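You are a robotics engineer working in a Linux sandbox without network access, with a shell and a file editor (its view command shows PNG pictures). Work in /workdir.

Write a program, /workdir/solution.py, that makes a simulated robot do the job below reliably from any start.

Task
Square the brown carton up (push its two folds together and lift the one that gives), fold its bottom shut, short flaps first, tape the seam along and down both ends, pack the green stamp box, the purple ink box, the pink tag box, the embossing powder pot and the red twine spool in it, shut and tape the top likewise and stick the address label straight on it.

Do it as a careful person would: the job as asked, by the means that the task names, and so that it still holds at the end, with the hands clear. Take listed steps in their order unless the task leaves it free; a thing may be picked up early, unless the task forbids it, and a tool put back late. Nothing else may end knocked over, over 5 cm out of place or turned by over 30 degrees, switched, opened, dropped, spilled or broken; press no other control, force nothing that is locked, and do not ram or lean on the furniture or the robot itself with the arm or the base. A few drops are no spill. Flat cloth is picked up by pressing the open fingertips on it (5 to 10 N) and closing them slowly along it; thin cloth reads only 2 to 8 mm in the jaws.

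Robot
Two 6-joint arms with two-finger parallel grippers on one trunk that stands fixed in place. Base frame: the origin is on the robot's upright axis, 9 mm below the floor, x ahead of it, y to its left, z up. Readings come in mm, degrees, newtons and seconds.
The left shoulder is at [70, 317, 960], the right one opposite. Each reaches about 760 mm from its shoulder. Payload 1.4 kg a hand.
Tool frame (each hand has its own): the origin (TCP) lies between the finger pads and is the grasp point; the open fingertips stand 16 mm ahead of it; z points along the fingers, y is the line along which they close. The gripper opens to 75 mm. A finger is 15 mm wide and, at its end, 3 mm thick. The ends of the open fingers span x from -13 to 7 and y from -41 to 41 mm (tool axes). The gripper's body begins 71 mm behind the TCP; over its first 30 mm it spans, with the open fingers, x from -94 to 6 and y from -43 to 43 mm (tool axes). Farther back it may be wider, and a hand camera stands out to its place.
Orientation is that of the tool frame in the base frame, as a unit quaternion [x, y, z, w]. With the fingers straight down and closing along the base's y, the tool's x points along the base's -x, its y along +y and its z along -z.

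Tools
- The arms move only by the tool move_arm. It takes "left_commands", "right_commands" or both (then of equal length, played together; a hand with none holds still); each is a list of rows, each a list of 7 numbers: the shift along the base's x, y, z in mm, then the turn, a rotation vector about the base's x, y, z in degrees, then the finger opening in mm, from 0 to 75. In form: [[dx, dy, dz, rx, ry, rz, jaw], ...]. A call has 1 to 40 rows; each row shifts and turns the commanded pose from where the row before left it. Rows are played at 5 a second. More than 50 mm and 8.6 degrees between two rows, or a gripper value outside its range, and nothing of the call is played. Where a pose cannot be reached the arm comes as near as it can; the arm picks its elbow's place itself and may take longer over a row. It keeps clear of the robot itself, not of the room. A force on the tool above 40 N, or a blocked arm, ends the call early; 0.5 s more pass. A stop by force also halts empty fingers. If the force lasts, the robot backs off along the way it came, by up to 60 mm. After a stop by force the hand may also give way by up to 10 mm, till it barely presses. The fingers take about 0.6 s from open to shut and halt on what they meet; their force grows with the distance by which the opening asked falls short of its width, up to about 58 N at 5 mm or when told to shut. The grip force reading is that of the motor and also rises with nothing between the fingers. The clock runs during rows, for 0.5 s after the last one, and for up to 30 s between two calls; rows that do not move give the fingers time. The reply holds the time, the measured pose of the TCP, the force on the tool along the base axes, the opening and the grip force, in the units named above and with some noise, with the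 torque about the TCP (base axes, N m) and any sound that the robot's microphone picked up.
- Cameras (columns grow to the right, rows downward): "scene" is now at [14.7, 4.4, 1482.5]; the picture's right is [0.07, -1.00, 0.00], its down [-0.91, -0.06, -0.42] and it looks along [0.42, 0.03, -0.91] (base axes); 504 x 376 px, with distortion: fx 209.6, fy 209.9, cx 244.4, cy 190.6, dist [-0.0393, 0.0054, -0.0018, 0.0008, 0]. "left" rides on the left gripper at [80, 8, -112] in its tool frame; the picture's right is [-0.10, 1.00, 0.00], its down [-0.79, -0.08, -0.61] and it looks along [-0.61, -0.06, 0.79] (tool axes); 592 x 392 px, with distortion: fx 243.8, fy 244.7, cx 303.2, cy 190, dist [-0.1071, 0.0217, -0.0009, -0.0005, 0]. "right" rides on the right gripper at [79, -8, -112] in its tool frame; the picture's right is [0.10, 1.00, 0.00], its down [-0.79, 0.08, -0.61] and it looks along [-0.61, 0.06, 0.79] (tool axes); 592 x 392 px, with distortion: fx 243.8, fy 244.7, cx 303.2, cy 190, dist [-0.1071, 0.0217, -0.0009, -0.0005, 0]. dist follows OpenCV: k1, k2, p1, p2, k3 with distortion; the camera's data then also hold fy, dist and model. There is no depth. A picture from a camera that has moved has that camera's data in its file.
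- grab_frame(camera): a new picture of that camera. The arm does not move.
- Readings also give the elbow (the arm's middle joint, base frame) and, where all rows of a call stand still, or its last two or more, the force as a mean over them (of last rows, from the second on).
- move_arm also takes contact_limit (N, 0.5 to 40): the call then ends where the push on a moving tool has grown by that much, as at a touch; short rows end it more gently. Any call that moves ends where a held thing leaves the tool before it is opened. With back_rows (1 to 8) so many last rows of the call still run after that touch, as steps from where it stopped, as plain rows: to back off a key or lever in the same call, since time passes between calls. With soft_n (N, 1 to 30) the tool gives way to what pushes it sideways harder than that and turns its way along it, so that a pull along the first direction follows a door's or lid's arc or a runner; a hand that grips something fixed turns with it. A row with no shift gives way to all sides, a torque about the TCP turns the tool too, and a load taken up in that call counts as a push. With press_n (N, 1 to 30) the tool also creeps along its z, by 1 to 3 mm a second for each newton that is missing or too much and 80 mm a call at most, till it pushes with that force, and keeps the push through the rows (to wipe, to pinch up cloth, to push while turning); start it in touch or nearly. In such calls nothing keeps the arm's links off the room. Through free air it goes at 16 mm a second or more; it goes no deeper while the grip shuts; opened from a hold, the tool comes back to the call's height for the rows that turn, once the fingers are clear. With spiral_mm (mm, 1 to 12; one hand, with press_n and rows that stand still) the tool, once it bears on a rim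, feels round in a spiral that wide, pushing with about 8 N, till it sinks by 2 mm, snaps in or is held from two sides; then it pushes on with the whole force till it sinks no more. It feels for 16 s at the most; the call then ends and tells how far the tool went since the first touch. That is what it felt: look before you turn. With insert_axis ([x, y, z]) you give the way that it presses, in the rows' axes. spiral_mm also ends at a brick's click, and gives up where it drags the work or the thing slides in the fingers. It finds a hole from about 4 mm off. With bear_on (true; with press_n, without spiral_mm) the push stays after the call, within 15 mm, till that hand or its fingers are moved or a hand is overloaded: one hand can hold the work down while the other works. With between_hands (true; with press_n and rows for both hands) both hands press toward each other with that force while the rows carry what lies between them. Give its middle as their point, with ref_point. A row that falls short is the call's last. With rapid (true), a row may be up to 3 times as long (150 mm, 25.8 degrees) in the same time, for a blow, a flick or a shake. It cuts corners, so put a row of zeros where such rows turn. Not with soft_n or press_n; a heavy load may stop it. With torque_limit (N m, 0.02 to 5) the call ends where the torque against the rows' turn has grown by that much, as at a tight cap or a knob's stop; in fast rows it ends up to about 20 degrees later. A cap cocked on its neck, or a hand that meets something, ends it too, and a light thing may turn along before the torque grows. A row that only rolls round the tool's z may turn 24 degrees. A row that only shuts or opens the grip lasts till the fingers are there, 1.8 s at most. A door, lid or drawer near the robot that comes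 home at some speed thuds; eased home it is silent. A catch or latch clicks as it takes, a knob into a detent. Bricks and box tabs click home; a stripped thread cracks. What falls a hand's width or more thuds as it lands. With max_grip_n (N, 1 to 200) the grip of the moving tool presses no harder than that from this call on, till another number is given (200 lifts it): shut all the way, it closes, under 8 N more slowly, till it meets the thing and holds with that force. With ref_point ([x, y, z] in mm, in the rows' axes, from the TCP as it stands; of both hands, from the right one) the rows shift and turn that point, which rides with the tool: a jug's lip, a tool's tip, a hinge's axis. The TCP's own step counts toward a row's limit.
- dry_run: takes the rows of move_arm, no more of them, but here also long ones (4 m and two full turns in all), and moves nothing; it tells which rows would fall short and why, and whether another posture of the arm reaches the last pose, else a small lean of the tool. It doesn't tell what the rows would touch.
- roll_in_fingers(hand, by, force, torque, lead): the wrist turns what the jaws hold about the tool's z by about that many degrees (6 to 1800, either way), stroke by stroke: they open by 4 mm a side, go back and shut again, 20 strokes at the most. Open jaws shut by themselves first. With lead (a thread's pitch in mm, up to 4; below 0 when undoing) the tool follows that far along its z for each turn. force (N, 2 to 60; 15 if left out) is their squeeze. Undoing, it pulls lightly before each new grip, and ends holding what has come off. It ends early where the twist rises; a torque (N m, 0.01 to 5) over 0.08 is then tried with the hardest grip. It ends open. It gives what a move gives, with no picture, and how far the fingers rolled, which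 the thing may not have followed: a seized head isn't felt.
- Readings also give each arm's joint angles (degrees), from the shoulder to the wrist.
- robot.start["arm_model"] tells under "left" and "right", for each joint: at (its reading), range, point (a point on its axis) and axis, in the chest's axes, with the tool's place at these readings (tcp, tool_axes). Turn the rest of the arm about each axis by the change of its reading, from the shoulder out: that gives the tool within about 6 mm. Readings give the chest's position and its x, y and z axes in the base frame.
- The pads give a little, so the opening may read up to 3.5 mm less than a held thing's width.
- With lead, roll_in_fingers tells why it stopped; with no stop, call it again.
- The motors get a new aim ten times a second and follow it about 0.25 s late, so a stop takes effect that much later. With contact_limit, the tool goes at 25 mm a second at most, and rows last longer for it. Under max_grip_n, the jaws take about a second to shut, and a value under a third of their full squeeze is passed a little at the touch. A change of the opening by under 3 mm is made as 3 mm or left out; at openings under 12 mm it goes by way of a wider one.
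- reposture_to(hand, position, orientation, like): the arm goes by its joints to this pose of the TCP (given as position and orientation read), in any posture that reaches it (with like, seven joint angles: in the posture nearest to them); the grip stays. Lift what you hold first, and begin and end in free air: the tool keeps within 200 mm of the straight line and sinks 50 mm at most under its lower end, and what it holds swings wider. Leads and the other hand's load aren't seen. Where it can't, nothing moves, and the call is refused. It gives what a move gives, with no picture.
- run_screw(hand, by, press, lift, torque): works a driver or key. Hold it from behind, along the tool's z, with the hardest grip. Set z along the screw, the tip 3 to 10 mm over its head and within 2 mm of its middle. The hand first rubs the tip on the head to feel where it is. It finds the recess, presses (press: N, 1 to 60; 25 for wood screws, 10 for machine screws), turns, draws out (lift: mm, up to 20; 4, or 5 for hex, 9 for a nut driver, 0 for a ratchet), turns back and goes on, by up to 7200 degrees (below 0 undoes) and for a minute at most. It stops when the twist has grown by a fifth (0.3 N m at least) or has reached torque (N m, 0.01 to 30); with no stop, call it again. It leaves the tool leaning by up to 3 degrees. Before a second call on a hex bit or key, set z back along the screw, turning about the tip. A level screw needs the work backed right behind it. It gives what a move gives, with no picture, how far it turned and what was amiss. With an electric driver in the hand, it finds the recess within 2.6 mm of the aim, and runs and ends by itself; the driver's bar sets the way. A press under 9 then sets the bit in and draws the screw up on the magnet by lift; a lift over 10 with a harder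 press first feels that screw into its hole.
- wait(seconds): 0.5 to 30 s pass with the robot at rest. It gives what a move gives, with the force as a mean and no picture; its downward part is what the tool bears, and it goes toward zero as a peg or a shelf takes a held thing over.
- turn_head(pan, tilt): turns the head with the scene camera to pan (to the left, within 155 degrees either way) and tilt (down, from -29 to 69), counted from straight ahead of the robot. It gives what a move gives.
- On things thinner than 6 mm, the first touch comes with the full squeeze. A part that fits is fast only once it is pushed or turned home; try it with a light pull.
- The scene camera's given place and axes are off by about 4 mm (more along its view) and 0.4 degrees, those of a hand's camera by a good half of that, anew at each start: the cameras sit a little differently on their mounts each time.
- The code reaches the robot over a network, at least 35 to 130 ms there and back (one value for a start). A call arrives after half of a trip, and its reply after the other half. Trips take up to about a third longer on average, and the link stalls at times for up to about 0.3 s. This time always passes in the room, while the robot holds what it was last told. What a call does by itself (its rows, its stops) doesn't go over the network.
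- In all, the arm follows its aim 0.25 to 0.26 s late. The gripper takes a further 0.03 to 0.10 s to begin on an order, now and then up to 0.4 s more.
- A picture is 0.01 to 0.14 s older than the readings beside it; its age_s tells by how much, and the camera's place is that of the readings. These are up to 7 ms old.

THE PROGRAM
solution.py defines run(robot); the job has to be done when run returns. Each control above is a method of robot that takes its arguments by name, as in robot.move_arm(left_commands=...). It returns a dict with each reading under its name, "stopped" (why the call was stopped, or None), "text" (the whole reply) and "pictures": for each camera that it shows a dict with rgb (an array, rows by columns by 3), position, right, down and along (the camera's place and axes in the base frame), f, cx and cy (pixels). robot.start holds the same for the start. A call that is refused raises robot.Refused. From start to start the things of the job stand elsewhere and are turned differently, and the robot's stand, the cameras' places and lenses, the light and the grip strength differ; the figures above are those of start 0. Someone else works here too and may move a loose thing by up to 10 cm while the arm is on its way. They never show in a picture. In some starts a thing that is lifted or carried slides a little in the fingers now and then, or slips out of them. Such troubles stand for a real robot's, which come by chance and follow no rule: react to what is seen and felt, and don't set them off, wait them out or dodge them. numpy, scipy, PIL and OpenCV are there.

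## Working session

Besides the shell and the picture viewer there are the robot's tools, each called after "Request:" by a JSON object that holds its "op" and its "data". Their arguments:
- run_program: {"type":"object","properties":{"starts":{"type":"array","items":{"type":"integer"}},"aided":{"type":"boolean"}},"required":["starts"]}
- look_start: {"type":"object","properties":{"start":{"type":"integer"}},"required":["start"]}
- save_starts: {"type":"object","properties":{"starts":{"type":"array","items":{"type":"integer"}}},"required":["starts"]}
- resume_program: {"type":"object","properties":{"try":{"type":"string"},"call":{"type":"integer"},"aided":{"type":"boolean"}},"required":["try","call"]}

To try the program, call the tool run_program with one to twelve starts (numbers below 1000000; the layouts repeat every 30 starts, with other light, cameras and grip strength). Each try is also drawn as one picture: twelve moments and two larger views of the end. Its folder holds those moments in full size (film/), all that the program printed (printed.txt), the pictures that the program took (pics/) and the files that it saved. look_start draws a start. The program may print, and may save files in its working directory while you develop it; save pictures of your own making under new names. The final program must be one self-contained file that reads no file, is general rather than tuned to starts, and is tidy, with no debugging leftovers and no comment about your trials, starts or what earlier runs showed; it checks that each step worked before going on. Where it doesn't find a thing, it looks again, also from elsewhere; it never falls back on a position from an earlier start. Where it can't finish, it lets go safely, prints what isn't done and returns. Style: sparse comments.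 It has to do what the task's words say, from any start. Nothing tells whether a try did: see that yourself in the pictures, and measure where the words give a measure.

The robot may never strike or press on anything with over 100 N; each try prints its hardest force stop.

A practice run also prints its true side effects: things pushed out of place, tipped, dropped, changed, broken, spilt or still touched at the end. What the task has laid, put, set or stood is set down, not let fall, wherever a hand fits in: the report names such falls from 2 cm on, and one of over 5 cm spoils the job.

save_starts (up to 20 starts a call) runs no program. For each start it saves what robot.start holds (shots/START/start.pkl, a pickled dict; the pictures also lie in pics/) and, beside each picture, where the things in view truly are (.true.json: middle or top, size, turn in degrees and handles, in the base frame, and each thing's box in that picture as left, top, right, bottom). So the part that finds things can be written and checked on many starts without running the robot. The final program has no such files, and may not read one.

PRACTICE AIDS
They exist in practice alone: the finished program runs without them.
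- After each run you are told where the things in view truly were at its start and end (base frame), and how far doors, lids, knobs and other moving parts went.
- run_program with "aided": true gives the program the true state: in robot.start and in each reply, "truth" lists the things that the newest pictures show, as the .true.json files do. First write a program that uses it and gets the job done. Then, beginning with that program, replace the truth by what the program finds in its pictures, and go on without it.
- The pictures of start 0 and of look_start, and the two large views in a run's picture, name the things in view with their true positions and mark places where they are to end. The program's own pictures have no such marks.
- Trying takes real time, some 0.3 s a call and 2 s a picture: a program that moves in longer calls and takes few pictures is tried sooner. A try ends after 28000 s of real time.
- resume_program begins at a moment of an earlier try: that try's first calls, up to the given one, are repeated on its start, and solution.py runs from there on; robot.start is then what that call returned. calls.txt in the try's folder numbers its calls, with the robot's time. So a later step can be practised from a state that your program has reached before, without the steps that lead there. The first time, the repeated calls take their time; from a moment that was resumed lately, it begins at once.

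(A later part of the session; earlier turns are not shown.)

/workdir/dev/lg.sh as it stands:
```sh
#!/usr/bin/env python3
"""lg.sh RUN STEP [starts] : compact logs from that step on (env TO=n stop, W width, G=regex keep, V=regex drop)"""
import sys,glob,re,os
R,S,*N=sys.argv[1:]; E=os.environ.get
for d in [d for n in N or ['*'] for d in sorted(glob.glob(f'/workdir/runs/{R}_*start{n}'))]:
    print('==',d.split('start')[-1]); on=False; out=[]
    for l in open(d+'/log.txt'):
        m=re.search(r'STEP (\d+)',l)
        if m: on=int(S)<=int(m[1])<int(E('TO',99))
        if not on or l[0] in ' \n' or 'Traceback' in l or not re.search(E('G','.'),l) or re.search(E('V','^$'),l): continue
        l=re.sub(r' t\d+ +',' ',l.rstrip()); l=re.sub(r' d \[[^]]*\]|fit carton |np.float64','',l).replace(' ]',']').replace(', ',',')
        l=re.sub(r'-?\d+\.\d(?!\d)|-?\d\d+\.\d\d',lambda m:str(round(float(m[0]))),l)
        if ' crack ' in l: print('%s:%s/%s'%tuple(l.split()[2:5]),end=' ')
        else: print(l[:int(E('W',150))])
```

```bash
cd /workdir; W=190 dev/lg.sh 062 1 67 30 29
```

```text
== 67
59 STEP 1 square the carton up
63 ok 0.74 [522 279 730 30] [489,201,813] 30 LW=2
69 ok 0.69 [496 256 731 4] [435,203,813] 4 LW=2
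73 ok 0.75 [496 255 730 3] [435,203,813] 4 LW=2
79 ok 0.66 [437 227 732 -20] [361,208,813] -20 LW=2
83 ok 0.68 [437 227 732 -20] [361,208,813] -20 LW=2
89 ok 0.63 [422 223 732 -53] [351,254,813] -53 LW=2
93 ok 0.67 [422 224 733 -52] [351,254,813] -53 LW=2
99 ok 0.68 [403 221 734 -82] [359,287,813] -82 LW=2
103 ok 0.76 [403 222 733 -82] [359,287,813] -82 LW=2
107 touch -1.76 -2.35 6.95
108 squeezed 31 5.55
109 bend 36 [-2 181 -1] [-2 -174 79] 6.14
110 bend 2 [-2 181 -1] [0 -188 10] 0.93
116 NO 0.28 [401 235 733 -82 50 0 0 0 0] [354,331,813] -82
116 ok 0.68 [396 266 736 -82 83 0 1 -1 -1] [354,331,813] -82
120 ok 0.67 [396 265 736 -82 83 1 1 0 0] [354,331,813] -82 LW=6
124 touch 0.65 5.73
125 squeezed 104 -110
129 NO 0.25 [396 265 733 -82 83 1 1 0 0] [368,107,813] -81
136 NO 0.22 [396 265 733 -82 83 1 1 0 0] [361,94,813] -79
141 NO 0.18 [396 265 733 -82 83 1 1 0 0]
146 NO 0.24 [396 265 733 -82 83 1 1 0 0]
<run_path>.Failed: the carton is not to be seen
== 30
59 STEP 1 square the carton up
63 ok 0.64 [489 202 739 -70] [423,256,818] -70 LW=2
69 ok 0.69 [477 219 739 -86] [429,290,818] -86 LW=2
73 ok 0.67 [475 218 739 -86] [429,290,818] -86 LW=2
77 touch -0.41 8.27 -6.07
78 squeezed 26 -5.10
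79 bend 36 [1 176 1] [-4 -173 66] 3.88
80 bend 2 [1 176 1] [-2 -180 10] 2.99
86 NO 0.20 [475 226 739 -86 50 0 0 0 0] [428,314,818] -87
86 ok 0.46 [457 240 741 -87 78 0 -0 -1 3] [428,314,818] -87
86 ok 0.66 [475 242 739 -87] [428,314,818] -87
90 ok 0.60 [474 242 739 -87] [428,314,818] -87 LW=2
94 touch -0.09 -0.84 9.07
95 squeezed 25 8.24
96 bend 36 [5 180 1] [-3 -178 74] 6.27
97 bend 2 [4 180 1] [-2 -192 5] 0.41
103 NO 0.20 [473 254 739 -87 50 0 0 0 0] [429,342,824] -88 LW=2
103 NO 0.33 [474 240 739 -87 70 0 0 0 0] [429,342,824] -88 LW=2
103 ok 0.46 [474 272 743 -89] [429,342,824] -88 LW=2
106 ok 0.45 [473 271 743 -90] [429,342,824] -88
110 ok 0.43 [472 273 743 -89] [429,342,824] -88 LW=2
116 ok 0.73 [466 230 740 -88] [423,303,818] -89 LW=2
120 ok 0.77 [466 229 740 -89] [423,303,818] -89 LW=2
124 touch -1.40 -1.37 5.46
125 squeezed 100 -119
129 NO 0.23 [466 229 740 -89] [413,85,818] -86 LW=135 RT=1
136 NO 0.18 [466 229 740 -89] [402,54,818] -75
141 NO 0.23 [466 229 740 -89]
146 NO 0.20 [466 229 740 -89]
<run_path>.Failed: the carton is not to be seen
== 29
59 STEP 1 square the carton up
63 ok 0.66 [417 178 736 -59] [351,216,818] -60 LW=2
69 ok 0.71 [406 167 737 -99] [386,244,818] -99 LW=2
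73 ok 0.73 [405 168 738 -99] [386,244,818] -99 LW=2
77 touch -3.35 -2.13 5.83
78 squeezed 25 5.35
79 bend 36 [0 182 -2] [-3 -175 76] 4.25
80 bend 2 [0 182 -2] [-1 -187 8] 0.52
86 NO 0.22 [407 181 738 -99 50 0 0 0 0] [391,272,823] -98 LW=8
86 ok 0.58 [413 199 742 -98 80 0 2 -1 4] [391,272,823] -98 LW=8
86 ok 0.64 [416 198 747 -97] [391,272,823] -98 LW=8
90 ok 0.57 [414 199 748 -97] [391,272,823] -98 LW=8
96 ok 0.69 [396 172 739 -97] [373,249,818] -97 LW=3
100 ok 0.72 [395 173 740 -96] [373,249,818] -97 LW=3
104 touch -4.93 -4.26 4.93
105 squeezed 33 3.15
106 bend 36 [-1 180 -4] [3 -153 90] 21
107 bend 90 [-8 45 -3] [2 -171 137] 110
108 !! {'heard': 'thud'}
109 bend 149 [0 174 219] [-4 -69 49] 71
114 NO 0.16 [387 105 740 -96 3 0 0 0 0] [445,251,818] -115 LW=14
114 NO 0.16 [384 77 740 -96 25 0 0 0 0] [445,251,818] -115 LW=14
114 NO 0.15 [381 51 740 -96 50 0 0 0 0] [445,251,818] -115 LW=14
114 NO 0.15 [380 38 740 -96 70 0 0 0 0] [445,251,818] -115 LW=14
114 NO 0.40 [395 173 740 -96] [445,251,818] -115 LW=14
117 NO 0.39 [395 173 740 -96] [445,251,818] -115 LW=14
124 NO 0.40 [395 173 740 -96] [445,251,818] -115
129 NO 0.37 [395 173 740 -96] [445,251,818] -115
134 NO 0.39 [395 173 740 -96] [445,251,818] -115
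<run_path>.Failed: the carton is not to be seen
```

```bash
cd /workdir && cat src/e_fit.py
```

```text
# ---------------------------------------------------------------- fitting shapes to pictures

HUES = {"brown": (33, 20, 0.19), "amber": (37, 16, 0.72), "red": (2, 15, 0.6),
        "green": (95, 32, 0.2), "purple": (-87, 24, 0.2), "pink": (-35, 22, 0.2)}
CUBE = np.array(list(itertools.product((-1, 1), repeat=3)), float)
DRUM = np.array([(*sincos(a), z) for a in range(0, 360, 12) for z in (-1, 1)])


def ramp(x, width):
    return np.clip(0.5 + x / width, 0, 1)


def grid(*ranges):
    return np.array(list(itertools.product(*ranges)), float)


def lookup(image, pixels, method=cv2.INTER_LINEAR):
    flat = np.float32(pixels).reshape(len(pixels), -1, 2)
    return cv2.remap(image, flat, None, method, borderMode=cv2.BORDER_REPLICATE).reshape(pixels.shape[:-1] + image.shape[2:])


class Colours(dict):
    """How much each pixel of a picture looks like a named colour, or any of several, from 0 to 1."""

    def __init__(self, rgb):
        self.log = np.log(cv2.GaussianBlur(np.float32(rgb), (0, 0), 0.7) + 4)
        red, green, blue = np.moveaxis(self.log, -1, 0)
        chroma, light = red - (green + blue) / 2 + 0.866j * (green - blue), self.log.mean(-1)
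        grey = (abs(chroma - 0.05) < 0.25) & (light >= np.percentile(light, 40))
        if grey.any():
            chroma -= np.median(chroma[grey].real) + 1j * np.median(chroma[grey].imag)
            light -= np.median(light[grey])
        self.hue, self.strength, self.light = np.angle(chroma, deg=True), abs(chroma), light

    def __missing__(self, name):
        if " " in name:
            image = np.max([self[part] for part in name.split()], 0)
        elif name == "wood":
            image = self["brown"] * ramp(self.light + 0.35, 0.9)
        elif name in HUES:
            hue, width, strength = HUES[name]
            image = ramp(width - abs(self.hue - hue), 10) * ramp(self.strength - strength, 0.14)
        else:
            shade = ramp(self.light + 0.05, 1.1) if name == "white" else ramp(-0.55 - self.light, 0.6)
            image = ramp(0.29 - self.strength, 0.15) * shade
        self[name] = np.float32(image)
        return self[name]


class Solid:
    def __init__(self, T, centre, size, colour="brown", form=CUBE):
        self.pose, self.half, self.colour, self.form = T @ pose(centre), vec(*size) / 2, colour, form
        self.corners = apply(self.pose, form * self.half)

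    def entry(self, eye, points):
        """How far along each line from the eye to a point the solid begins; infinite if it is missed."""
        back = inv(self.pose)
        half = self.half * (1 if self.form is CUBE else vec(0.85, 0.85, 1))
        origin, way = apply(back, eye), (points - eye) @ back[:3, :3].T + 1e-9
        near, far = ((-np.sign(way) * half - origin) / way).max(-1), ((np.sign(way) * half - origin) / way).min(-1)
        return np.where((near < far) & (far > 0), near, np.inf)

    def gap(self, balls):
        local = abs(apply(inv(self.pose), balls[..., :3]))
        if self.form is DRUM:
            local[..., 0], local[..., 1] = norm(local[..., :2]), 0
        outside = local - self.half
        return norm(np.maximum(outside, 0)) + np.minimum(outside.max(-1), 0) - balls[..., 3]


class Outline:
    """Points on the visible edges of some solids, and the edges that a picture has across each of them."""

    def __init__(self, view, solids, reach=None, only=None):
        self.view = view
        corners, rows, first = np.vstack([solid.corners for solid in solids]), [], 0
        local = (corners - view.eye) @ axes(corners.mean(0) - view.eye, X + Y)
        flat = np.float32(500 * local[:, :2] / np.maximum(local[:, 2:], 1))
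        for k, solid in enumerate(solids):
            hull = first + cv2.convexHull(flat[first:first + len(solid.corners)], returnPoints=False)[:, 0]
            first += len(solid.corners)
            for a, b in zip(hull, np.roll(hull, -1)) if solid.colour and only in (None, k) else ():
                n = round(norm(corners[a] - corners[b]) / np.clip(solid.half.max() / 10, 3, 7))
                rows += [(k, a, b, 2 * i + 1, 2 * n) for i in range(n)]
        owner, a, b, share, whole = np.array(rows, int).reshape(-1, 5).T
        edge = corners[b] - corners[a]
        points = corners[a] + edge * (share / whole)[:, None]
        outward = np.cross(edge, points - view.eye)
        outward /= norm(outward)[:, None]
        inner = np.zeros(len(points), bool)
        seen = view.sees(points) if reach else ~inner
        for k, solid in enumerate(solids):
            seen &= (owner == k) | (solid.entry(view.eye, points + 0.3 * outward) > 1)
            alike = np.array([other.colour == solid.colour for other in solids])[owner]
            inner |= alike & np.isfinite(solid.entry(view.eye, points + 6 * outward))
        self.ends, self.share = (a[seen], b[seen]), (share / whole)[seen, None]
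        self.outward, self.inner, self.owner, self.points = outward[seen], inner[seen], owner[seen], points[seen]
        if reach:
            self.pixel = norm(self.points - view.eye) / view.K[0, 0]
            self.offsets = np.linspace(-1, 1, 81) * (reach + 3 * self.pixel[:, None])
            self.strength = self.edges(solids, edge[seen] / norm(edge[seen])[:, None]) if seen.any() else self.offsets

    def edges(self, solids, along):
        view = self.view
        centre = view.project(self.points)[:, None]
        across, along = (view.project(self.points + way)[:, None] - centre for way in (self.outward, along))
        line = centre + self.offsets[..., None] * across
        across, along = across / norm(across)[..., None], along / norm(along)[..., None]
        steps = [side * lookup(view.colours.log, line + 0.7 * side * across + shift * along, cv2.INTER_CUBIC)
                 for side in (-1, 1) for shift in (-1.2, 0, 1.2)]
        contrast = norm(sum(steps)) / 3
        sharp = contrast * np.exp(lookup(view.colours.light, line))
        peak = np.pad((sharp[:, 1:-1] > sharp[:, :-2]) & (sharp[:, 1:-1] >= sharp[:, 2:]), ((0, 0), (1, 1)))
        likely = np.zeros(contrast.shape)
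        for k in set(self.owner):
            own, image = self.owner == k, view.colours[solids[k].colour]
            likely[own] = lookup(image, (line - 2 * across)[own]) - lookup(image, (line + 2 * across)[own])
        likely = np.where(self.inner[:, None], 0.7 * (1 - abs(likely)), np.clip(1.5 * likely, 0.1, 1))
        return peak * likely * contrast ** 2 / (contrast ** 2 + 0.1 ** 2)

    def shift(self, solids):
        corners = np.vstack([solid.corners for solid in solids])
        return dot((1 - self.share) * corners[self.ends[0]] + self.share * corners[self.ends[1]] - self.points, self.outward)

    def support(self, slack=1.5):
        return (self.strength * np.exp(-0.5 * (self.offsets / (slack + 0.6 * self.pixel[:, None])) ** 2)).max(1)


def refine(views, shape, guess, spread, slack=6):
    """The parameters near the guess with which the shape's edges lie on the pictures' edges."""
    guess, spread = vec(*guess), vec(*spread) + 1e-6
    values = guess.copy()
    for slacks in ((slack, slack, slack * 0.7, slack * 0.5), (slack * 0.5, slack * 0.35, slack * 0.25, 1), (1, 0.8, 0.8)):
        solids = shape(values)
        outlines = [Outline(view, solids, 2.5 * slacks[0]) for view in views]
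        nudged = [shape(values + 0.1 * step) for step in np.eye(len(values))]
        slopes = 10 * np.array([np.concatenate([o.shift(moved) for o in outlines]) for moved in nudged]).T
        offsets, strength, pixel = (np.concatenate([getattr(o, name) for o in outlines]) for name in ("offsets", "strength", "pixel"))
        change = 0 * values
        for wide in slacks:
            variance = wide ** 2 + (0.5 * pixel) ** 2
            pull = strength * np.exp(-0.5 * (offsets - (slopes @ change)[:, None]) ** 2 / variance[:, None])
            total = pull.sum(1)
            weighted = slopes.T * (0.2 * total / (total + 0.3) / variance)
            change = np.linalg.solve(weighted @ slopes + np.diag(spread ** -2),
                                     weighted @ (dot(pull, offsets) / (total + 1e-9)) + (guess - values) / spread ** 2)
        values = values + change
    return values


def agreement(views, solids):
    """The share of the solids' silhouette that the pictures confirm, as a geometric mean over their colours."""
    outlines = [Outline(view, solids, 4) for view in views]
    support = np.concatenate([o.support()[~o.inner] for o in outlines])
    colours = np.array([solids[k].colour for o in outlines for k in o.owner[~o.inner]], str)
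    shares = [support[colours == c].sum() / (np.sum(colours == c) + 6) for c in {solid.colour for solid in solids} if c]
    return np.prod(shares) ** (1 / len(shares))


class Thing:
    """Something whose place is kept as values (x, y, z, yaw and more) and found again in pictures."""

    def __init__(self, name, parts, values, step, period=180, need=0.4):
        self.name, self.parts, self.values = name, parts, vec(*values)
        self.step, self.period, self.need = step, period, need
        self.spread = vec(10, 10, 2, 6 if period else 0)

    def shape(self, values):
        return self.parts(frame(*values[:4]))

    @property
    def frame(self):
        return frame(*self.values[:4])

    @property
    def solids(self):
        return self.shape(self.values)

    bulk = solids

    @cached_property
    def corners(self):
        return np.vstack([solid.corners for solid in self.parts(np.eye(4))])

    def moved(self, x, y, yaw):
        return self.values + np.pad([x, y, 0, yaw], (0, len(self.values) - 4))

    def contrast(self, view, solids, shifts):
        """For each shift, how much more the solids' colours show just inside their silhouette than just outside."""
        outline, shares = Outline(view, solids), []
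        for colour in {solid.colour for solid in solids} - {None}:
            own = np.flatnonzero(np.array([solid.colour == colour for solid in solids])[outline.owner] & ~outline.inner)
            own = own[::1 + len(own) // 60]
            if len(own):
                image = np.where(view.clear, view.colours[colour], np.float32(np.nan))
                inside, outside = (lookup(image, view.project(shifts[:, None] + outline.points[own] + d * outline.outward[own]))
                                   for d in (-0.7 * self.step, 0.7 * self.step))
                shares.append(np.nan_to_num(inside * (1 - 0.7 * outside), nan=min(self.need - 0.05, 0.25)).mean(1))
        return np.prod(shares, 0) ** (1 / max(len(shares), 1))

    def candidates(self, views, reach, turn):
        steps = self.step * np.arange(-(reach // self.step), reach // self.step + 1)
        shifts = grid(steps, steps, [0])
        radius = max(norm(solid.corners[:, :2] - self.values[:2]).max() for solid in self.solids)
        turn = min(turn, self.period / 2)
        yaws = np.linspace(-turn, turn, 1 + 2 * math.ceil(turn * radius / (90 * self.step)))
        scores = np.array([sum(self.contrast(view, self.shape(self.moved(0, 0, yaw)), shifts) for view in views) for yaw in yaws])
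        yield self.values
        for _ in range(3):
            i, j = np.unravel_index(scores.argmax(), scores.shape)
            yield self.moved(*shifts[j, :2], yaws[i])
            scores[max(i - 1, 0):i + 2, norm(shifts - shifts[j]) < 1.5 * self.step] = -1

    def fit(self, views, reach=110, turn=40):
        """Looks for it near where it was; False, and nothing changed, if the pictures don't show it."""
        fits = [refine(views, self.shape, guess, self.spread, self.step / 2) for guess in self.candidates(views, reach, turn)]
        self.score, best = max((agreement(views, self.shape(values)), i) for i, values in enumerate(fits))
        if self.score > self.need:
            self.values = fits[best]
        return self.score > self.need
```

```bash
cd /workdir && for r in 060 062; do TO=2 G="touch|squeezed|bend 36" dev/lg.sh $r 1 | tr '\n' ' ' | sed 's/==/\n==/g' | cut -c1-260; done; echo; for n in 61 33 27 28 34 35 36; do grep -B1 -m1 touch runs/062_start$n/log.txt | head -1 | cut -c1-80; done; ls runs/062_start67 | head -50
```

```text
== 31 87 touch -2.62 -3.00 6.03 88 squeezed 27 5.52 89 bend 36 [-2 184 -1] [1 -162 84] 14 
== 32 77 touch -2.16 -2.06 6.03 78 squeezed 26 4.75 79 bend 36 [0 178 -1] [2 -177 82] 4.23 117 touch -1.99 -2.25 4.81 118 squeezed 28 3.41 119 bend 36 [-5 185 -1] [1 -164 80] 8.30 
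== 37 107 touch -2.08 -2.76 6.87 108 squeezed 25 6.55 109 bend 36 [-1 178 -1] [-1 -171 80] 12 
== 48 77 touch -1.79 -1.54 5.81 78 squeezed 23 5.25 79 bend 36 [0 173 0] [3 -181 83] 5.59 107 touch -2.48 -2.24 4.63 108 squeezed 26 3.53 109 bend 36 [2 175 0] [0 -160 89] 20 
== 49 77 touch -1.73 -1.38 5.44 78 squeezed 26 5.45 79 bend 36 [-1 182 0] [-3 -167 79] 11 
== 52 97 touch -2.64 -1.79 6.66 98 squeezed 25 6.45 99 bend 36 [0 182 -1] [-3 -164 79] 15 

== 27 77 touch -2.66 -1.86 7.04 78 squeezed 27 6.88 79 bend 36 [0 183 -2] [1 -172 85] 5.03 107 touch -6.58 -6.09 4.61 108 squeezed 26 6.18 109 bend 36 [0 180 -5] [-1 -177 82] 2.80 151 touch -2.83 -1.88 6.36 152 squeezed 26 6.67 153 bend 36 [1 183 -2] [3 -161 8
== 28 87 touch -1.79 -1.42 7.38 88 squeezed 28 6.37 89 bend 36 [-3 186 -1] [-2 -155 86] 19 
== 29 77 touch -3.35 -2.13 5.83 78 squeezed 25 5.35 79 bend 36 [0 182 -2] [-3 -175 76] 4.25 104 touch -4.93 -4.26 4.93 105 squeezed 33 3.15 106 bend 36 [-1 180 -4] [3 -153 90] 21 
== 30 77 touch -0.41 8.27 -6.07 78 squeezed 26 -5.10 79 bend 36 [1 176 1] [-4 -173 66] 3.88 94 touch -0.09 -0.84 9.07 95 squeezed 25 8.24 96 bend 36 [5 180 1] [-3 -178 74] 6.27 124 touch -1.40 -1.37 5.46 125 squeezed 100 -119 
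== 33 77 touch -1.84 -2.24 6.30 78 squeezed 24 6.23 79 bend 36 [2 180 0] [-4 -170 80] 11 
== 34 77 touch -2.09 -2.80 4.86 78 squeezed 23 4.21 79 bend 36 [-1 176 -1] [0 -178 82] 4.22 104 touch -1.73 -2.52 3.49 105 squeezed 24 3.16 106 bend 36 [1 176 0] [2 -178 79] 4.58 134 touch -1.57 -2.08 4.49 135 squeezed 29 2.86 136 bend 36 [-1 179 0] [2 -160 84
== 35 87 touch -3.38 -2.07 6.94 88 squeezed 25 6.64 89 bend 36 [-1 184 -2] [1 -168 83] 8.40 
== 36 77 touch -2.62 -3.69 6.02 78 squeezed 23 6.14 79 bend 36 [-1 181 -2] [-2 -171 78] 8.76 
== 61 127 touch -2.11 -1.74 6.42 128 squeezed 26 5.54 129 bend 36 [-2 182 -1] [1 -161 84] 16 
== 67 107 touch -1.76 -2.35 6.95 108 squeezed 31 5.55 109 bend 36 [-2 181 -1] [-2 -174 79] 6.14 124 touch 0.65 5.73 125 squeezed 104 -110 

123 t179   fit carton ok 0.74 [429.2 125.5 741.6 -87.4] d [-0.1 0.4 -0.3 -0 ] [3
73 t100   fit carton ok 0.69 [443.4 32.5 733.6 -81.8] d [-0.6 0.3 -0.1 -0.3] [39
73 t101   fit carton ok 0.69 [426.5 -120 749.2 -78.1] d [-2.9 0.8 1 0.6] [371.0,
83 t120   fit carton ok 0.69 [392.8 -59.5 737.4 -101.5] d [-0.6 -1.5 -0 -0.7] [3
73 t101   fit carton ok 0.69 [463.5 33.5 729.5 -82.5] d [-0.6 -0.8 0 -0.2] [418.
83 t117   fit carton ok 0.73 [413.2 29.4 743.5 -94.5] d [-1.3 0.1 0.6 -0.2] [380
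73 t100   fit carton ok 0.72 [441.5 142.1 732.6 -95.8] d [-0.6 1.2 0.4 -0 ] [408
calls.txt
f059_carton.jpg
f059_carton.pkl
f059_embossing.jpg
f059_embossing.pkl
f059_green.jpg
f059_green.pkl
f059_label.jpg
f059_label.pkl
f059_pink.jpg
f059_pink.pkl
f059_purple.jpg
f059_purple.pkl
f059_red.jpg
f059_red.pkl
f059_tape.jpg
f059_tape.pkl
f059_tray.jpg
f059_tray.pkl
f063_carton.jpg
f063_carton.pkl
f069_carton.jpg
f069_carton.pkl
f073_carton.jpg
f073_carton.pkl
f079_carton.jpg
f079_carton.pkl
f083_carton.jpg
f083_carton.pkl
f089_carton.jpg
f089_carton.pkl
f093_carton.jpg
f093_carton.pkl
f099_carton.jpg
f099_carton.pkl
f103_carton.jpg
f103_carton.pkl
f116_carton.jpg
f116_carton.pkl
f120_carton.jpg
f120_carton.pkl
f129_carton.jpg
f129_carton.pkl
f136_carton.jpg
f136_carton.pkl
f141_carton.jpg
f141_carton.pkl
f146_carton.jpg
f146_carton.pkl
film
```

```bash
cd /workdir && ls runs/062_start29/film runs/062_start29/pics | head -40; sed -n 100,112p runs/062_start29/calls.txt | cut -c1-200
```

```text
runs/062_start29/film:
00_0s.png
01_18s.png
02_39s.png
03_51s.png
04_93s.png
05_101s.png
06_129s.png
07_138s.png
08_155s.png
09_186s.png
10_200s.png
11_211s.png

runs/062_start29/pics:
000_left.json
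000_left.png
000_right.json
000_right.png
000_scene.json
000_scene.png
004_left.json
004_left.png
005_right.json
005_right.png
007_left.json
007_left.png
008_right.json
008_right.png
011_left.json
011_left.png
012_right.json
012_right.png
014_left.json
014_left.png
015_right.json
015_right.png
017_left.json
017_left.png
018_right.json
100 155.2 s grab_frame
101 157.5 s move_arm
102 158.3 s move_arm
103 159.4 s move_arm
104 161.2 s move_arm
105 165.8 s move_arm
106 168.4 s move_arm
107 173.0 s move_arm
108 176.7 s move_arm
109 181.5 s move_arm
110 186.5 s move_arm
111 188.5 s move_arm
112 188.5 s grab_frame
```

View /workdir/runs/062_start29/film.png

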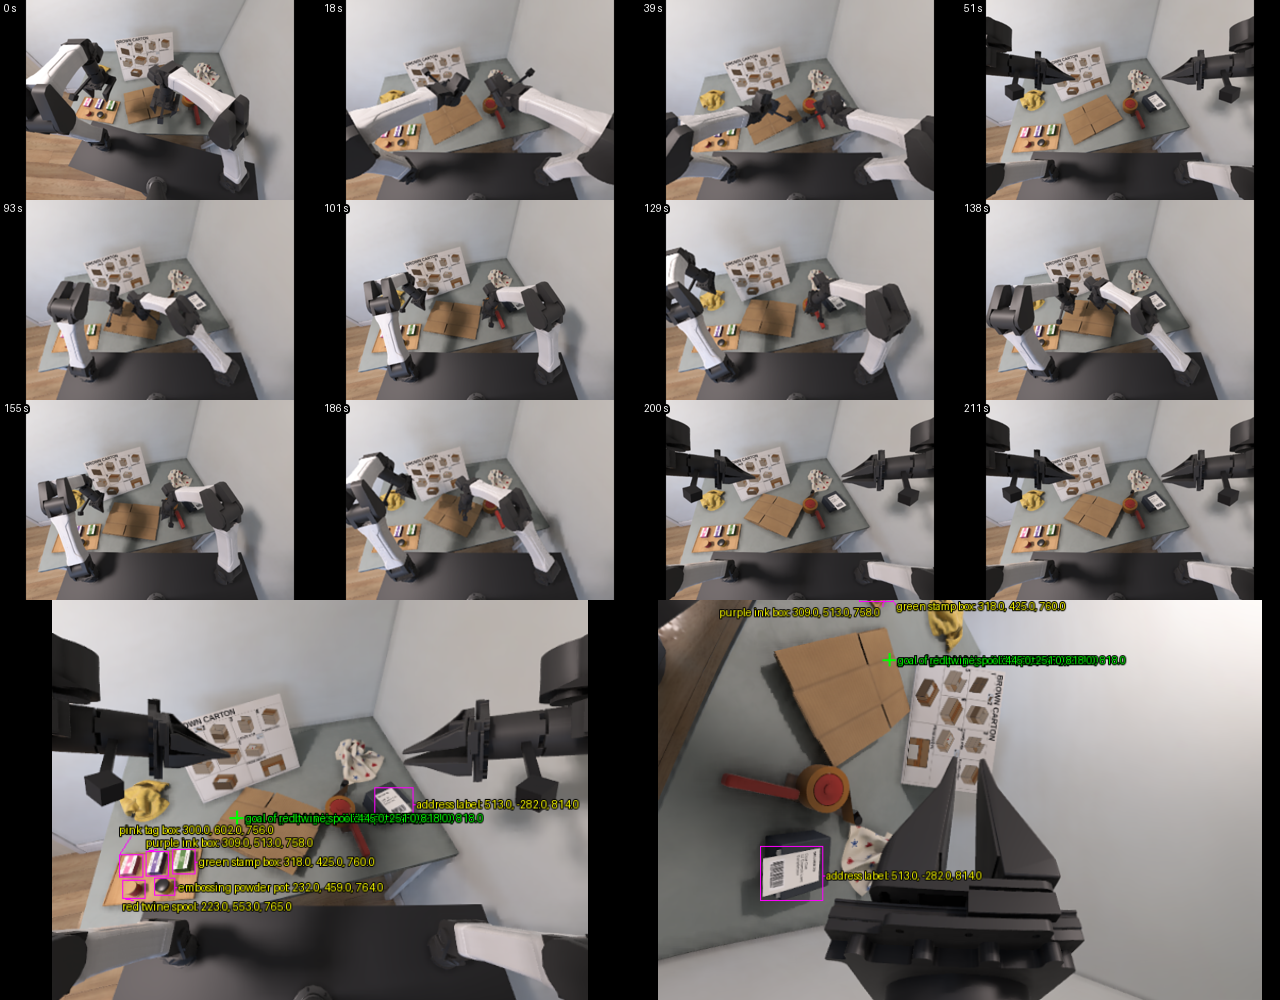

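```bash
cd /workdir && W=170 dev/lg.sh 062 5 33; W=170 dev/lg.sh 062 9 27 28;  W=150 dev/lg.sh 062 6 35 | grep -v "fit pur\|fit pin\|fit emb\|fit red" | tail -32 | head -20; cat src/i_tape.py | sed -n '/def turn_over/,$p'; cat src/k_label.py
```

```text
== 33
268 STEP 5 turn it over
270 ok 0.76 [455 20 732 -150 0 89 86 89 86] [456,17,905] 30 BB=90 FB=90
273 clamp [7 78 1] [-2 -83 -3]
275 ok 0.78 [458 16 732 -130 -1 89 85 89 86] [459,12,905] 50 BB=90 FB=90
277 ok 0.78 [459 15 732 -130 -1 89 85 89 87] [459,12,905] 50 BB=90 FB=90
280 clamp [-1 109 -1] [-2 -109 1]
282 ok 0.76 [452 15 733 -89 -1 89 84 89 86] [454,11,905] 91 BB=90 FB=90
284 ok 0.78 [452 14 734 -89 -1 89 82 89 85] [454,11,905] 91 BB=90 FB=90
288 clamp [-6 102 -1] [-6 -104 -0]
292 NO 0.08 [455 15 732 91 0 0 0 0 0] BB=90 FB=90
292 NO 0.05 [496 16 732 -89 -1 89 82 89 85] BB=90 FB=90
295 NO 0.10 [455 15 732 91 0 0 0 0 0] BB=90 FB=90
302 NO 0.41 [455 15 732 91 0 0 0 0 0] BB=90
307 NO 0.41 [455 15 732 91 0 0 0 0 0] BB=90
312 NO 0.39 [455 15 732 91 0 0 0 0 0] BB=90
312 TROUBLE the carton is not to be seen
314 NO 0.18 [455 15 732 91 0 0 0 0 0] BB=90
321 NO 0.42 [455 15 732 91 0 0 0 0 0] BB=90
326 NO 0.42 [455 15 732 91 0 0 0 0 0] BB=90
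331 NO 0.39 [455 15 732 91 0 0 0 0 0] BB=90
331 TROUBLE the carton is not to be seen
333 NO 0.17 [455 15 732 91 0 0 0 0 0] BB=90
340 NO 0.42 [455 15 732 91 0 0 0 0 0] BB=90
345 NO 0.42 [455 15 732 91 0 0 0 0 0] BB=90
350 NO 0.39 [455 15 732 91 0 0 0 0 0] BB=89
350 TROUBLE the carton is not to be seen
352 NO 0.19 [455 15 732 91 0 0 0 0 0] BB=89
359 NO 0.42 [455 15 732 91 0 0 0 0 0] BB=89
364 NO 0.40 [455 15 732 91 0 0 0 0 0] BB=89
369 NO 0.39 [455 15 732 91 0 0 0 0 0] BB=89
369 TROUBLE the carton is not to be seen
<run_path>.Failed: the carton is not to be seen
== 27
687 STEP 9 stick the label on
688 !! {'stopped': 'stopped in row 13 (right hand): the arm was blocked (forearm on something outside); the commanded pose is now the measured one','the right forearm lea
689 !! {'stopped': 'stopped in row 5 (right hand): the arm was blocked (forearm on something outside); the commanded pose is now the measured one','the right forearm lean
689 TROUBLE the arm was stopped on its way
690 !! {'stopped': 'stopped in row 5 (right hand): the arm was blocked (forearm on something outside); the commanded pose is now the measured one','the right forearm lean
691 !! {'stopped': 'stopped in row 5 (right hand): the arm was blocked (forearm on something outside); the commanded pose is now the measured one','the right forearm lean
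691 TROUBLE the arm was stopped on its way
692 !! {'stopped': 'stopped in row 3 (right hand): the arm was blocked; the commanded pose is now the measured one','the right forearm leant on something,up to 21 N': '',
693 !! {'stopped': 'stopped in row 5 (right hand): the arm was blocked (forearm on something outside); the commanded pose is now the measured one','the right forearm lean
693 TROUBLE the arm was stopped on its way
694 !! {'stopped': 'stopped in row 5 (right hand): the arm was blocked (forearm on something outside); the commanded pose is now the measured one','the right forearm lean
695 !! {'stopped': 'stopped in row 5 (right hand): the arm was blocked (forearm on something outside); the commanded pose is now the measured one','the right forearm lean
695 TROUBLE the arm was stopped on its way
<run_path>.Failed: the arm was stopped on its way
== 28
580 STEP 9 stick the label on
581 !! {'stopped': 'stopped in row 13 (right hand): the arm was blocked; the commanded pose is now the measured one','the right forearm leant on something,up to 18 N': ''
582 !! {'the right forearm leant on something,up to 28 N': ''}
584 fit label feeder ok 0.73 [471 -542 808 18] [([502,-527,777],-72)]
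585 !! {'stopped': 'stopped in row 4 (right hand): the arm was blocked (forearm on something outside); the commanded pose is now the measured one','the right forearm lean
586 !! {'the right forearm leant on something,up to 4 N': '','hardest press of base,trunk or arm so far': '40 N'}
587 !! {'the right forearm leant on something,up to 5 N': '','hardest press of base,trunk or arm so far': '40 N'}
588 !! {'stopped': 'stopped in row 6 (right hand): the arm was blocked; the commanded pose is now the measured one','the right forearm leant on something,up to 20 N': '',
589 !! {'hardest press of base,trunk or arm so far': '40 N'}
589 pinch 0.00
590 !! {'stopped': 'stopped in row 6 (right hand): the arm was blocked; the commanded pose is now the measured one','the right forearm leant on something,up to 23 N': '',
591 !! {'hardest press of base,trunk or arm so far': '40 N'}
593 ok 0.69 [496 -47 734 -149 0 89 84 89 83] BB=89 BT=89 FT=90
595 gauge 0.05 [0 0 2 0 0 -0]
596 fit label feeder NO 0.12 [471 -542 808 18]
597 !! {'hardest press of base,trunk or arm so far': '40 N'}
598 !! {'hardest press of base,trunk or arm so far': '40 N'}
599 !! {'hardest press of base,trunk or arm so far': '40 N'}
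600 !! {'hardest press of base,trunk or arm so far': '40 N'}
601 !! {'hardest press of base,trunk or arm so far': '40 N'}
602 !! {'hardest press of base,trunk or arm so far': '40 N'}
603 !! {'hardest press of base,trunk or arm so far': '40 N'}
604 !! {'hardest press of base,trunk or arm so far': '40 N'}
605 !! {'hardest press of base,trunk or arm so far': '40 N'}
606 !! {'hardest press of base,trunk or arm so far': '40 N'}
607 !! {'hardest press of base,trunk or arm so far': '40 N'}
608 !! {'hardest press of base,trunk or arm so far': '40 N'}
609 !! {'hardest press of base,trunk or arm so far': '40 N'}
610 ok 0.78 [494 -47 735 -150 0 89 84 89 84] BT=89 FT=90
612 fit address label NO 0.14 [512 -77 843 30] [([478,-535,814],-72)]
613 !! {'hardest press of base,trunk or arm so far': '40 N'}
614 !! {'hardest press of base,trunk or arm so far': '40 N'}
615 !! {'hardest press of base,trunk or arm so far': '40 N'}
619 !! {'hardest press of base,trunk or arm so far': '40 N'}
619 fit address label NO 0.17 [512 -77 843 30] [([478,-535,814],-72)]
620 !! {'hardest press of base,trunk or arm so far': '40 N'}
624 !! {'hardest press of base,trunk or arm so far': '40 N'}
624 fit address label NO 0.17 [512 -77 843 30] [([478,-535,814],-72)]
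625 !! {'hardest press of base,trunk or arm so far': '40 N'}
629 !! {'hardest press of base,trunk or arm so far': '40 N'}
629 fit address label NO 0.17 [512 -77 843 30] [([478,-535,814],-72)]
<run_path>.Failed: the address label is not to be seen
331 gripped 41 [1 -3 3]
335 ok 0.69 [439 -36 739 55 0 -53 0 -44 -2] [442,-36,750] 55 LT=-46 RT=-48
338 set [-2 0 1] 41
344 plan embossing powder pot 0.06 [0 10 0] [-3 -64 9]
349 gripped 40 [0 0 2]
353 ok 0.71 [440 -37 739 55 -1 -53 0 -44 -1] [443,-38,750] 55 FB=90 LT=-46 RT=-48
356 set [-2 3 1] 40
362 plan red twine spool 0.06 [0 10 0] [-3 64 7]
367 gripped 39 [0 -1 0]
371 ok 0.67 [440 -37 739 55 -1 -54 -1 -44 -1] [443,-38,750] 55 FB=90 LT=-46 RT=-48
374 set [0 1 4] 38
380 fit green stamp box ok 0.79 [532 429 746 -69] [([534,429,763],-69)]
380 plan green stamp box 5.74 [0 0 0] [-3 0 11]
385 gripped 45 [0 -2 2]
386 !! {'stopped': 'stopped in row 6 (left hand): the held thing left the tool; the commanded pose is now the measured one','stopped in row 6 (left ha
387 TROUBLE the green stamp box slipped out of the fingers
390 fit green stamp box NO 0.06 [436 -36 746 -69] [([533,425,763],-70)]
397 fit green stamp box NO 0.04 [436 -36 746 -69] [([533,425,763],-70)]
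402 fit green stamp box NO 0.05 [436 -36 746 -69] [([533,425,763],-70)]
407 fit green stamp box NO 0.04 [436 -36 746 -69] [([533,425,763],-70)]
    def turn_over(self):
        self.insist(self.lay_down)
        self.insist(self.set_upright)

    def lay_down(self):
        self.face_robot()
        if not self.roll((-55, 112), HALF_WIDTH + BOARD / 2, HALF_HEIGHT + FLAP, lying=True, bottom_shut=True):
            raise Failed("the carton does not tip onto its side")

    def set_upright(self):
        if not self.roll((-35, 83), HALF_HEIGHT + 4, HALF_WIDTH + BOARD / 2, lying=False, bottom_shut=True):
            raise Failed("the carton does not tip onto its bottom")


# ---------------------------------------------------------------- the label

LABEL_END, PINCH = -57, 17
LAYING = (-20, 66), (-24, 58), (-32, 44), (-39, 28), (-43, 14), (-44, 8)


def laying(arm, along, up):
    return tip_at((along, 0, up), level(arm, 0, 30))


class Labelling(Packing):
    def label_spot(self):
        return self.along() @ pose((0, -35, 2))

    def dab(self, x, y, up, force=0):
        return self.label_spot() @ tip_at((x, y, up), slanted(-90, 60)), -force * Z

    def take_label(self):
        """Pinches the end that stands out over the feeder, peels the label off and holds it over the carton."""
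        def at(along, up, dip=44):
            return feeder.frame @ tip_at((LABEL_END + along, 0, up), level(right, 0, dip))

        (left, right), feeder, pinch = self.arms, self.feeder, (LABEL_END + PINCH) * X
        self.approach(feeder, lambda: {right: at(-15, 80, 48)}, "scene", right, jaw=30)
        self.go(right, at(-15, 0, 48), speed=15)
        self.settle(right)
        self.go(right, at(PINCH, 0), speed=6)
        log("  pinch", self.grip(right, 0, max_grip_n=200))
        right.hold(Thing("address label", label_shape, feeder.values, 8), tip_at(pinch, level(right, 0, -11)), pinch)
        self.go(right, at(PINCH + 3, 20), at(PINCH + 14, 45), at(PINCH + 32, 80), at(PINCH + 32, 125), speed=7)
        self.approach(self.carton, lambda: {right: self.label_spot() @ laying(right, -20, 105), left: self.dab(30, 70, 150)[0]}, "scene", left)
        if not self.gauge(right, "scene", left, droop=8) and feeder.fit(self.look("scene"), 20, 10):
            right.release()
            raise Failed("the label does not come off the feeder")

    def stick_label(self):
        """Lays the label down from its far end on; the left hand pins it, and presses it on all over."""
        self.insist(self.take_label)
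        (left, right), label, dab, F = self.arms, self.right.thing, self.dab, self.label_spot()
        lies = laying(right, *LAYING[0]) @ inv(right.grasp)
        F = F @ inv(frame(0, lies[1, 3], 0, azimuth(lies[:3, 1]) - 90))
        self.go(right, F @ laying(right, -20, 85), speed=10)
        self.settle(right)
        self.go(right, *[F @ laying(right, *stage) for stage in LAYING], speed=4)
        self.go(left, dab(25, 0, 30), speed=25)
        self.go(left, dab(25, 0, 2), dab(25, 0, 0, 5), speed=8)
        right.release()
        self.grip(right, 12)
        self.go(right, F @ laying(right, -85, 10), speed=5)
        self.go(right, F @ laying(right, -130, 60), speed=20)
        dabs = [dab(x, y, *stage) for x, y in grid((42, 0, -42), (-23, 23)) for stage in ((12,), (1,), (0, 5), (0, 5), (1,), (12,))]
        self.go(left, dab(25, 0, 1), dab(25, 0, 12), *dabs, speed=14)
        self.go(left, dab(30, 150, 90))
        self.park()
        self.find(self.carton, "scene")
        label.values = vec(*self.label_spot()[:3, 3], heading(self.along()))
        self.find(label, "scene", right)
        lies = inv(self.along()) @ label.frame
        log("  label", lies[:3, 3], heading(lies))
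        if abs(heading(lies)) > 8 or (abs(apply(lies, label.corners)) > (END, HALF_WIDTH + 5, 10)).any():
            raise Failed("the label does not lie straight on the carton")
```

```bash
cd /workdir && grep -h "pinch\|gauge" runs/06[02]_*/log.txt | grep -A1 pinch | grep -v "^--" | cut -d' ' -f5-6 | tr '\n' ' '; python3 - <<'EOF'
import cv2,glob,numpy as np
ims=[]
for n in (27,28):
    fs=sorted(glob.glob(f'/workdir/runs/062_start{n}/pics/*_scene.png')); print(fs[1],fs[-1])
    ims.append(cv2.imread(fs[1]))
ims.append(cv2.imread(sorted(glob.glob('/workdir/runs/062_start27/film/*'))[-1]))
ims.append(cv2.imread(glob.glob('/workdir/runs/062_start28/pics/58[345]_scene.png')[0]))
ims=[cv2.resize(i,(756,564)) for i in ims]
cv2.imwrite('/workdir/v/m.png',np.vstack([np.hstack(ims[:2]),np.hstack(ims[2:])]))
EOF
```

```text
pinch 0.30 gauge 0.51 pinch 0.20 gauge 0.42 pinch 0.00 gauge 0.58 pinch 0.00 gauge 0.50 pinch 0.00 gauge 0.05 pinch 0.30 gauge 0.48 pinch 0.20 gauge 0.48 pinch 0.20 gauge 0.50 /workdir/runs/062_start27/pics/065_scene.png /workdir/runs/062_start27/pics/705_scene.png
/workdir/runs/062_start28/pics/065_scene.png /workdir/runs/062_start28/pics/646_scene.png
```

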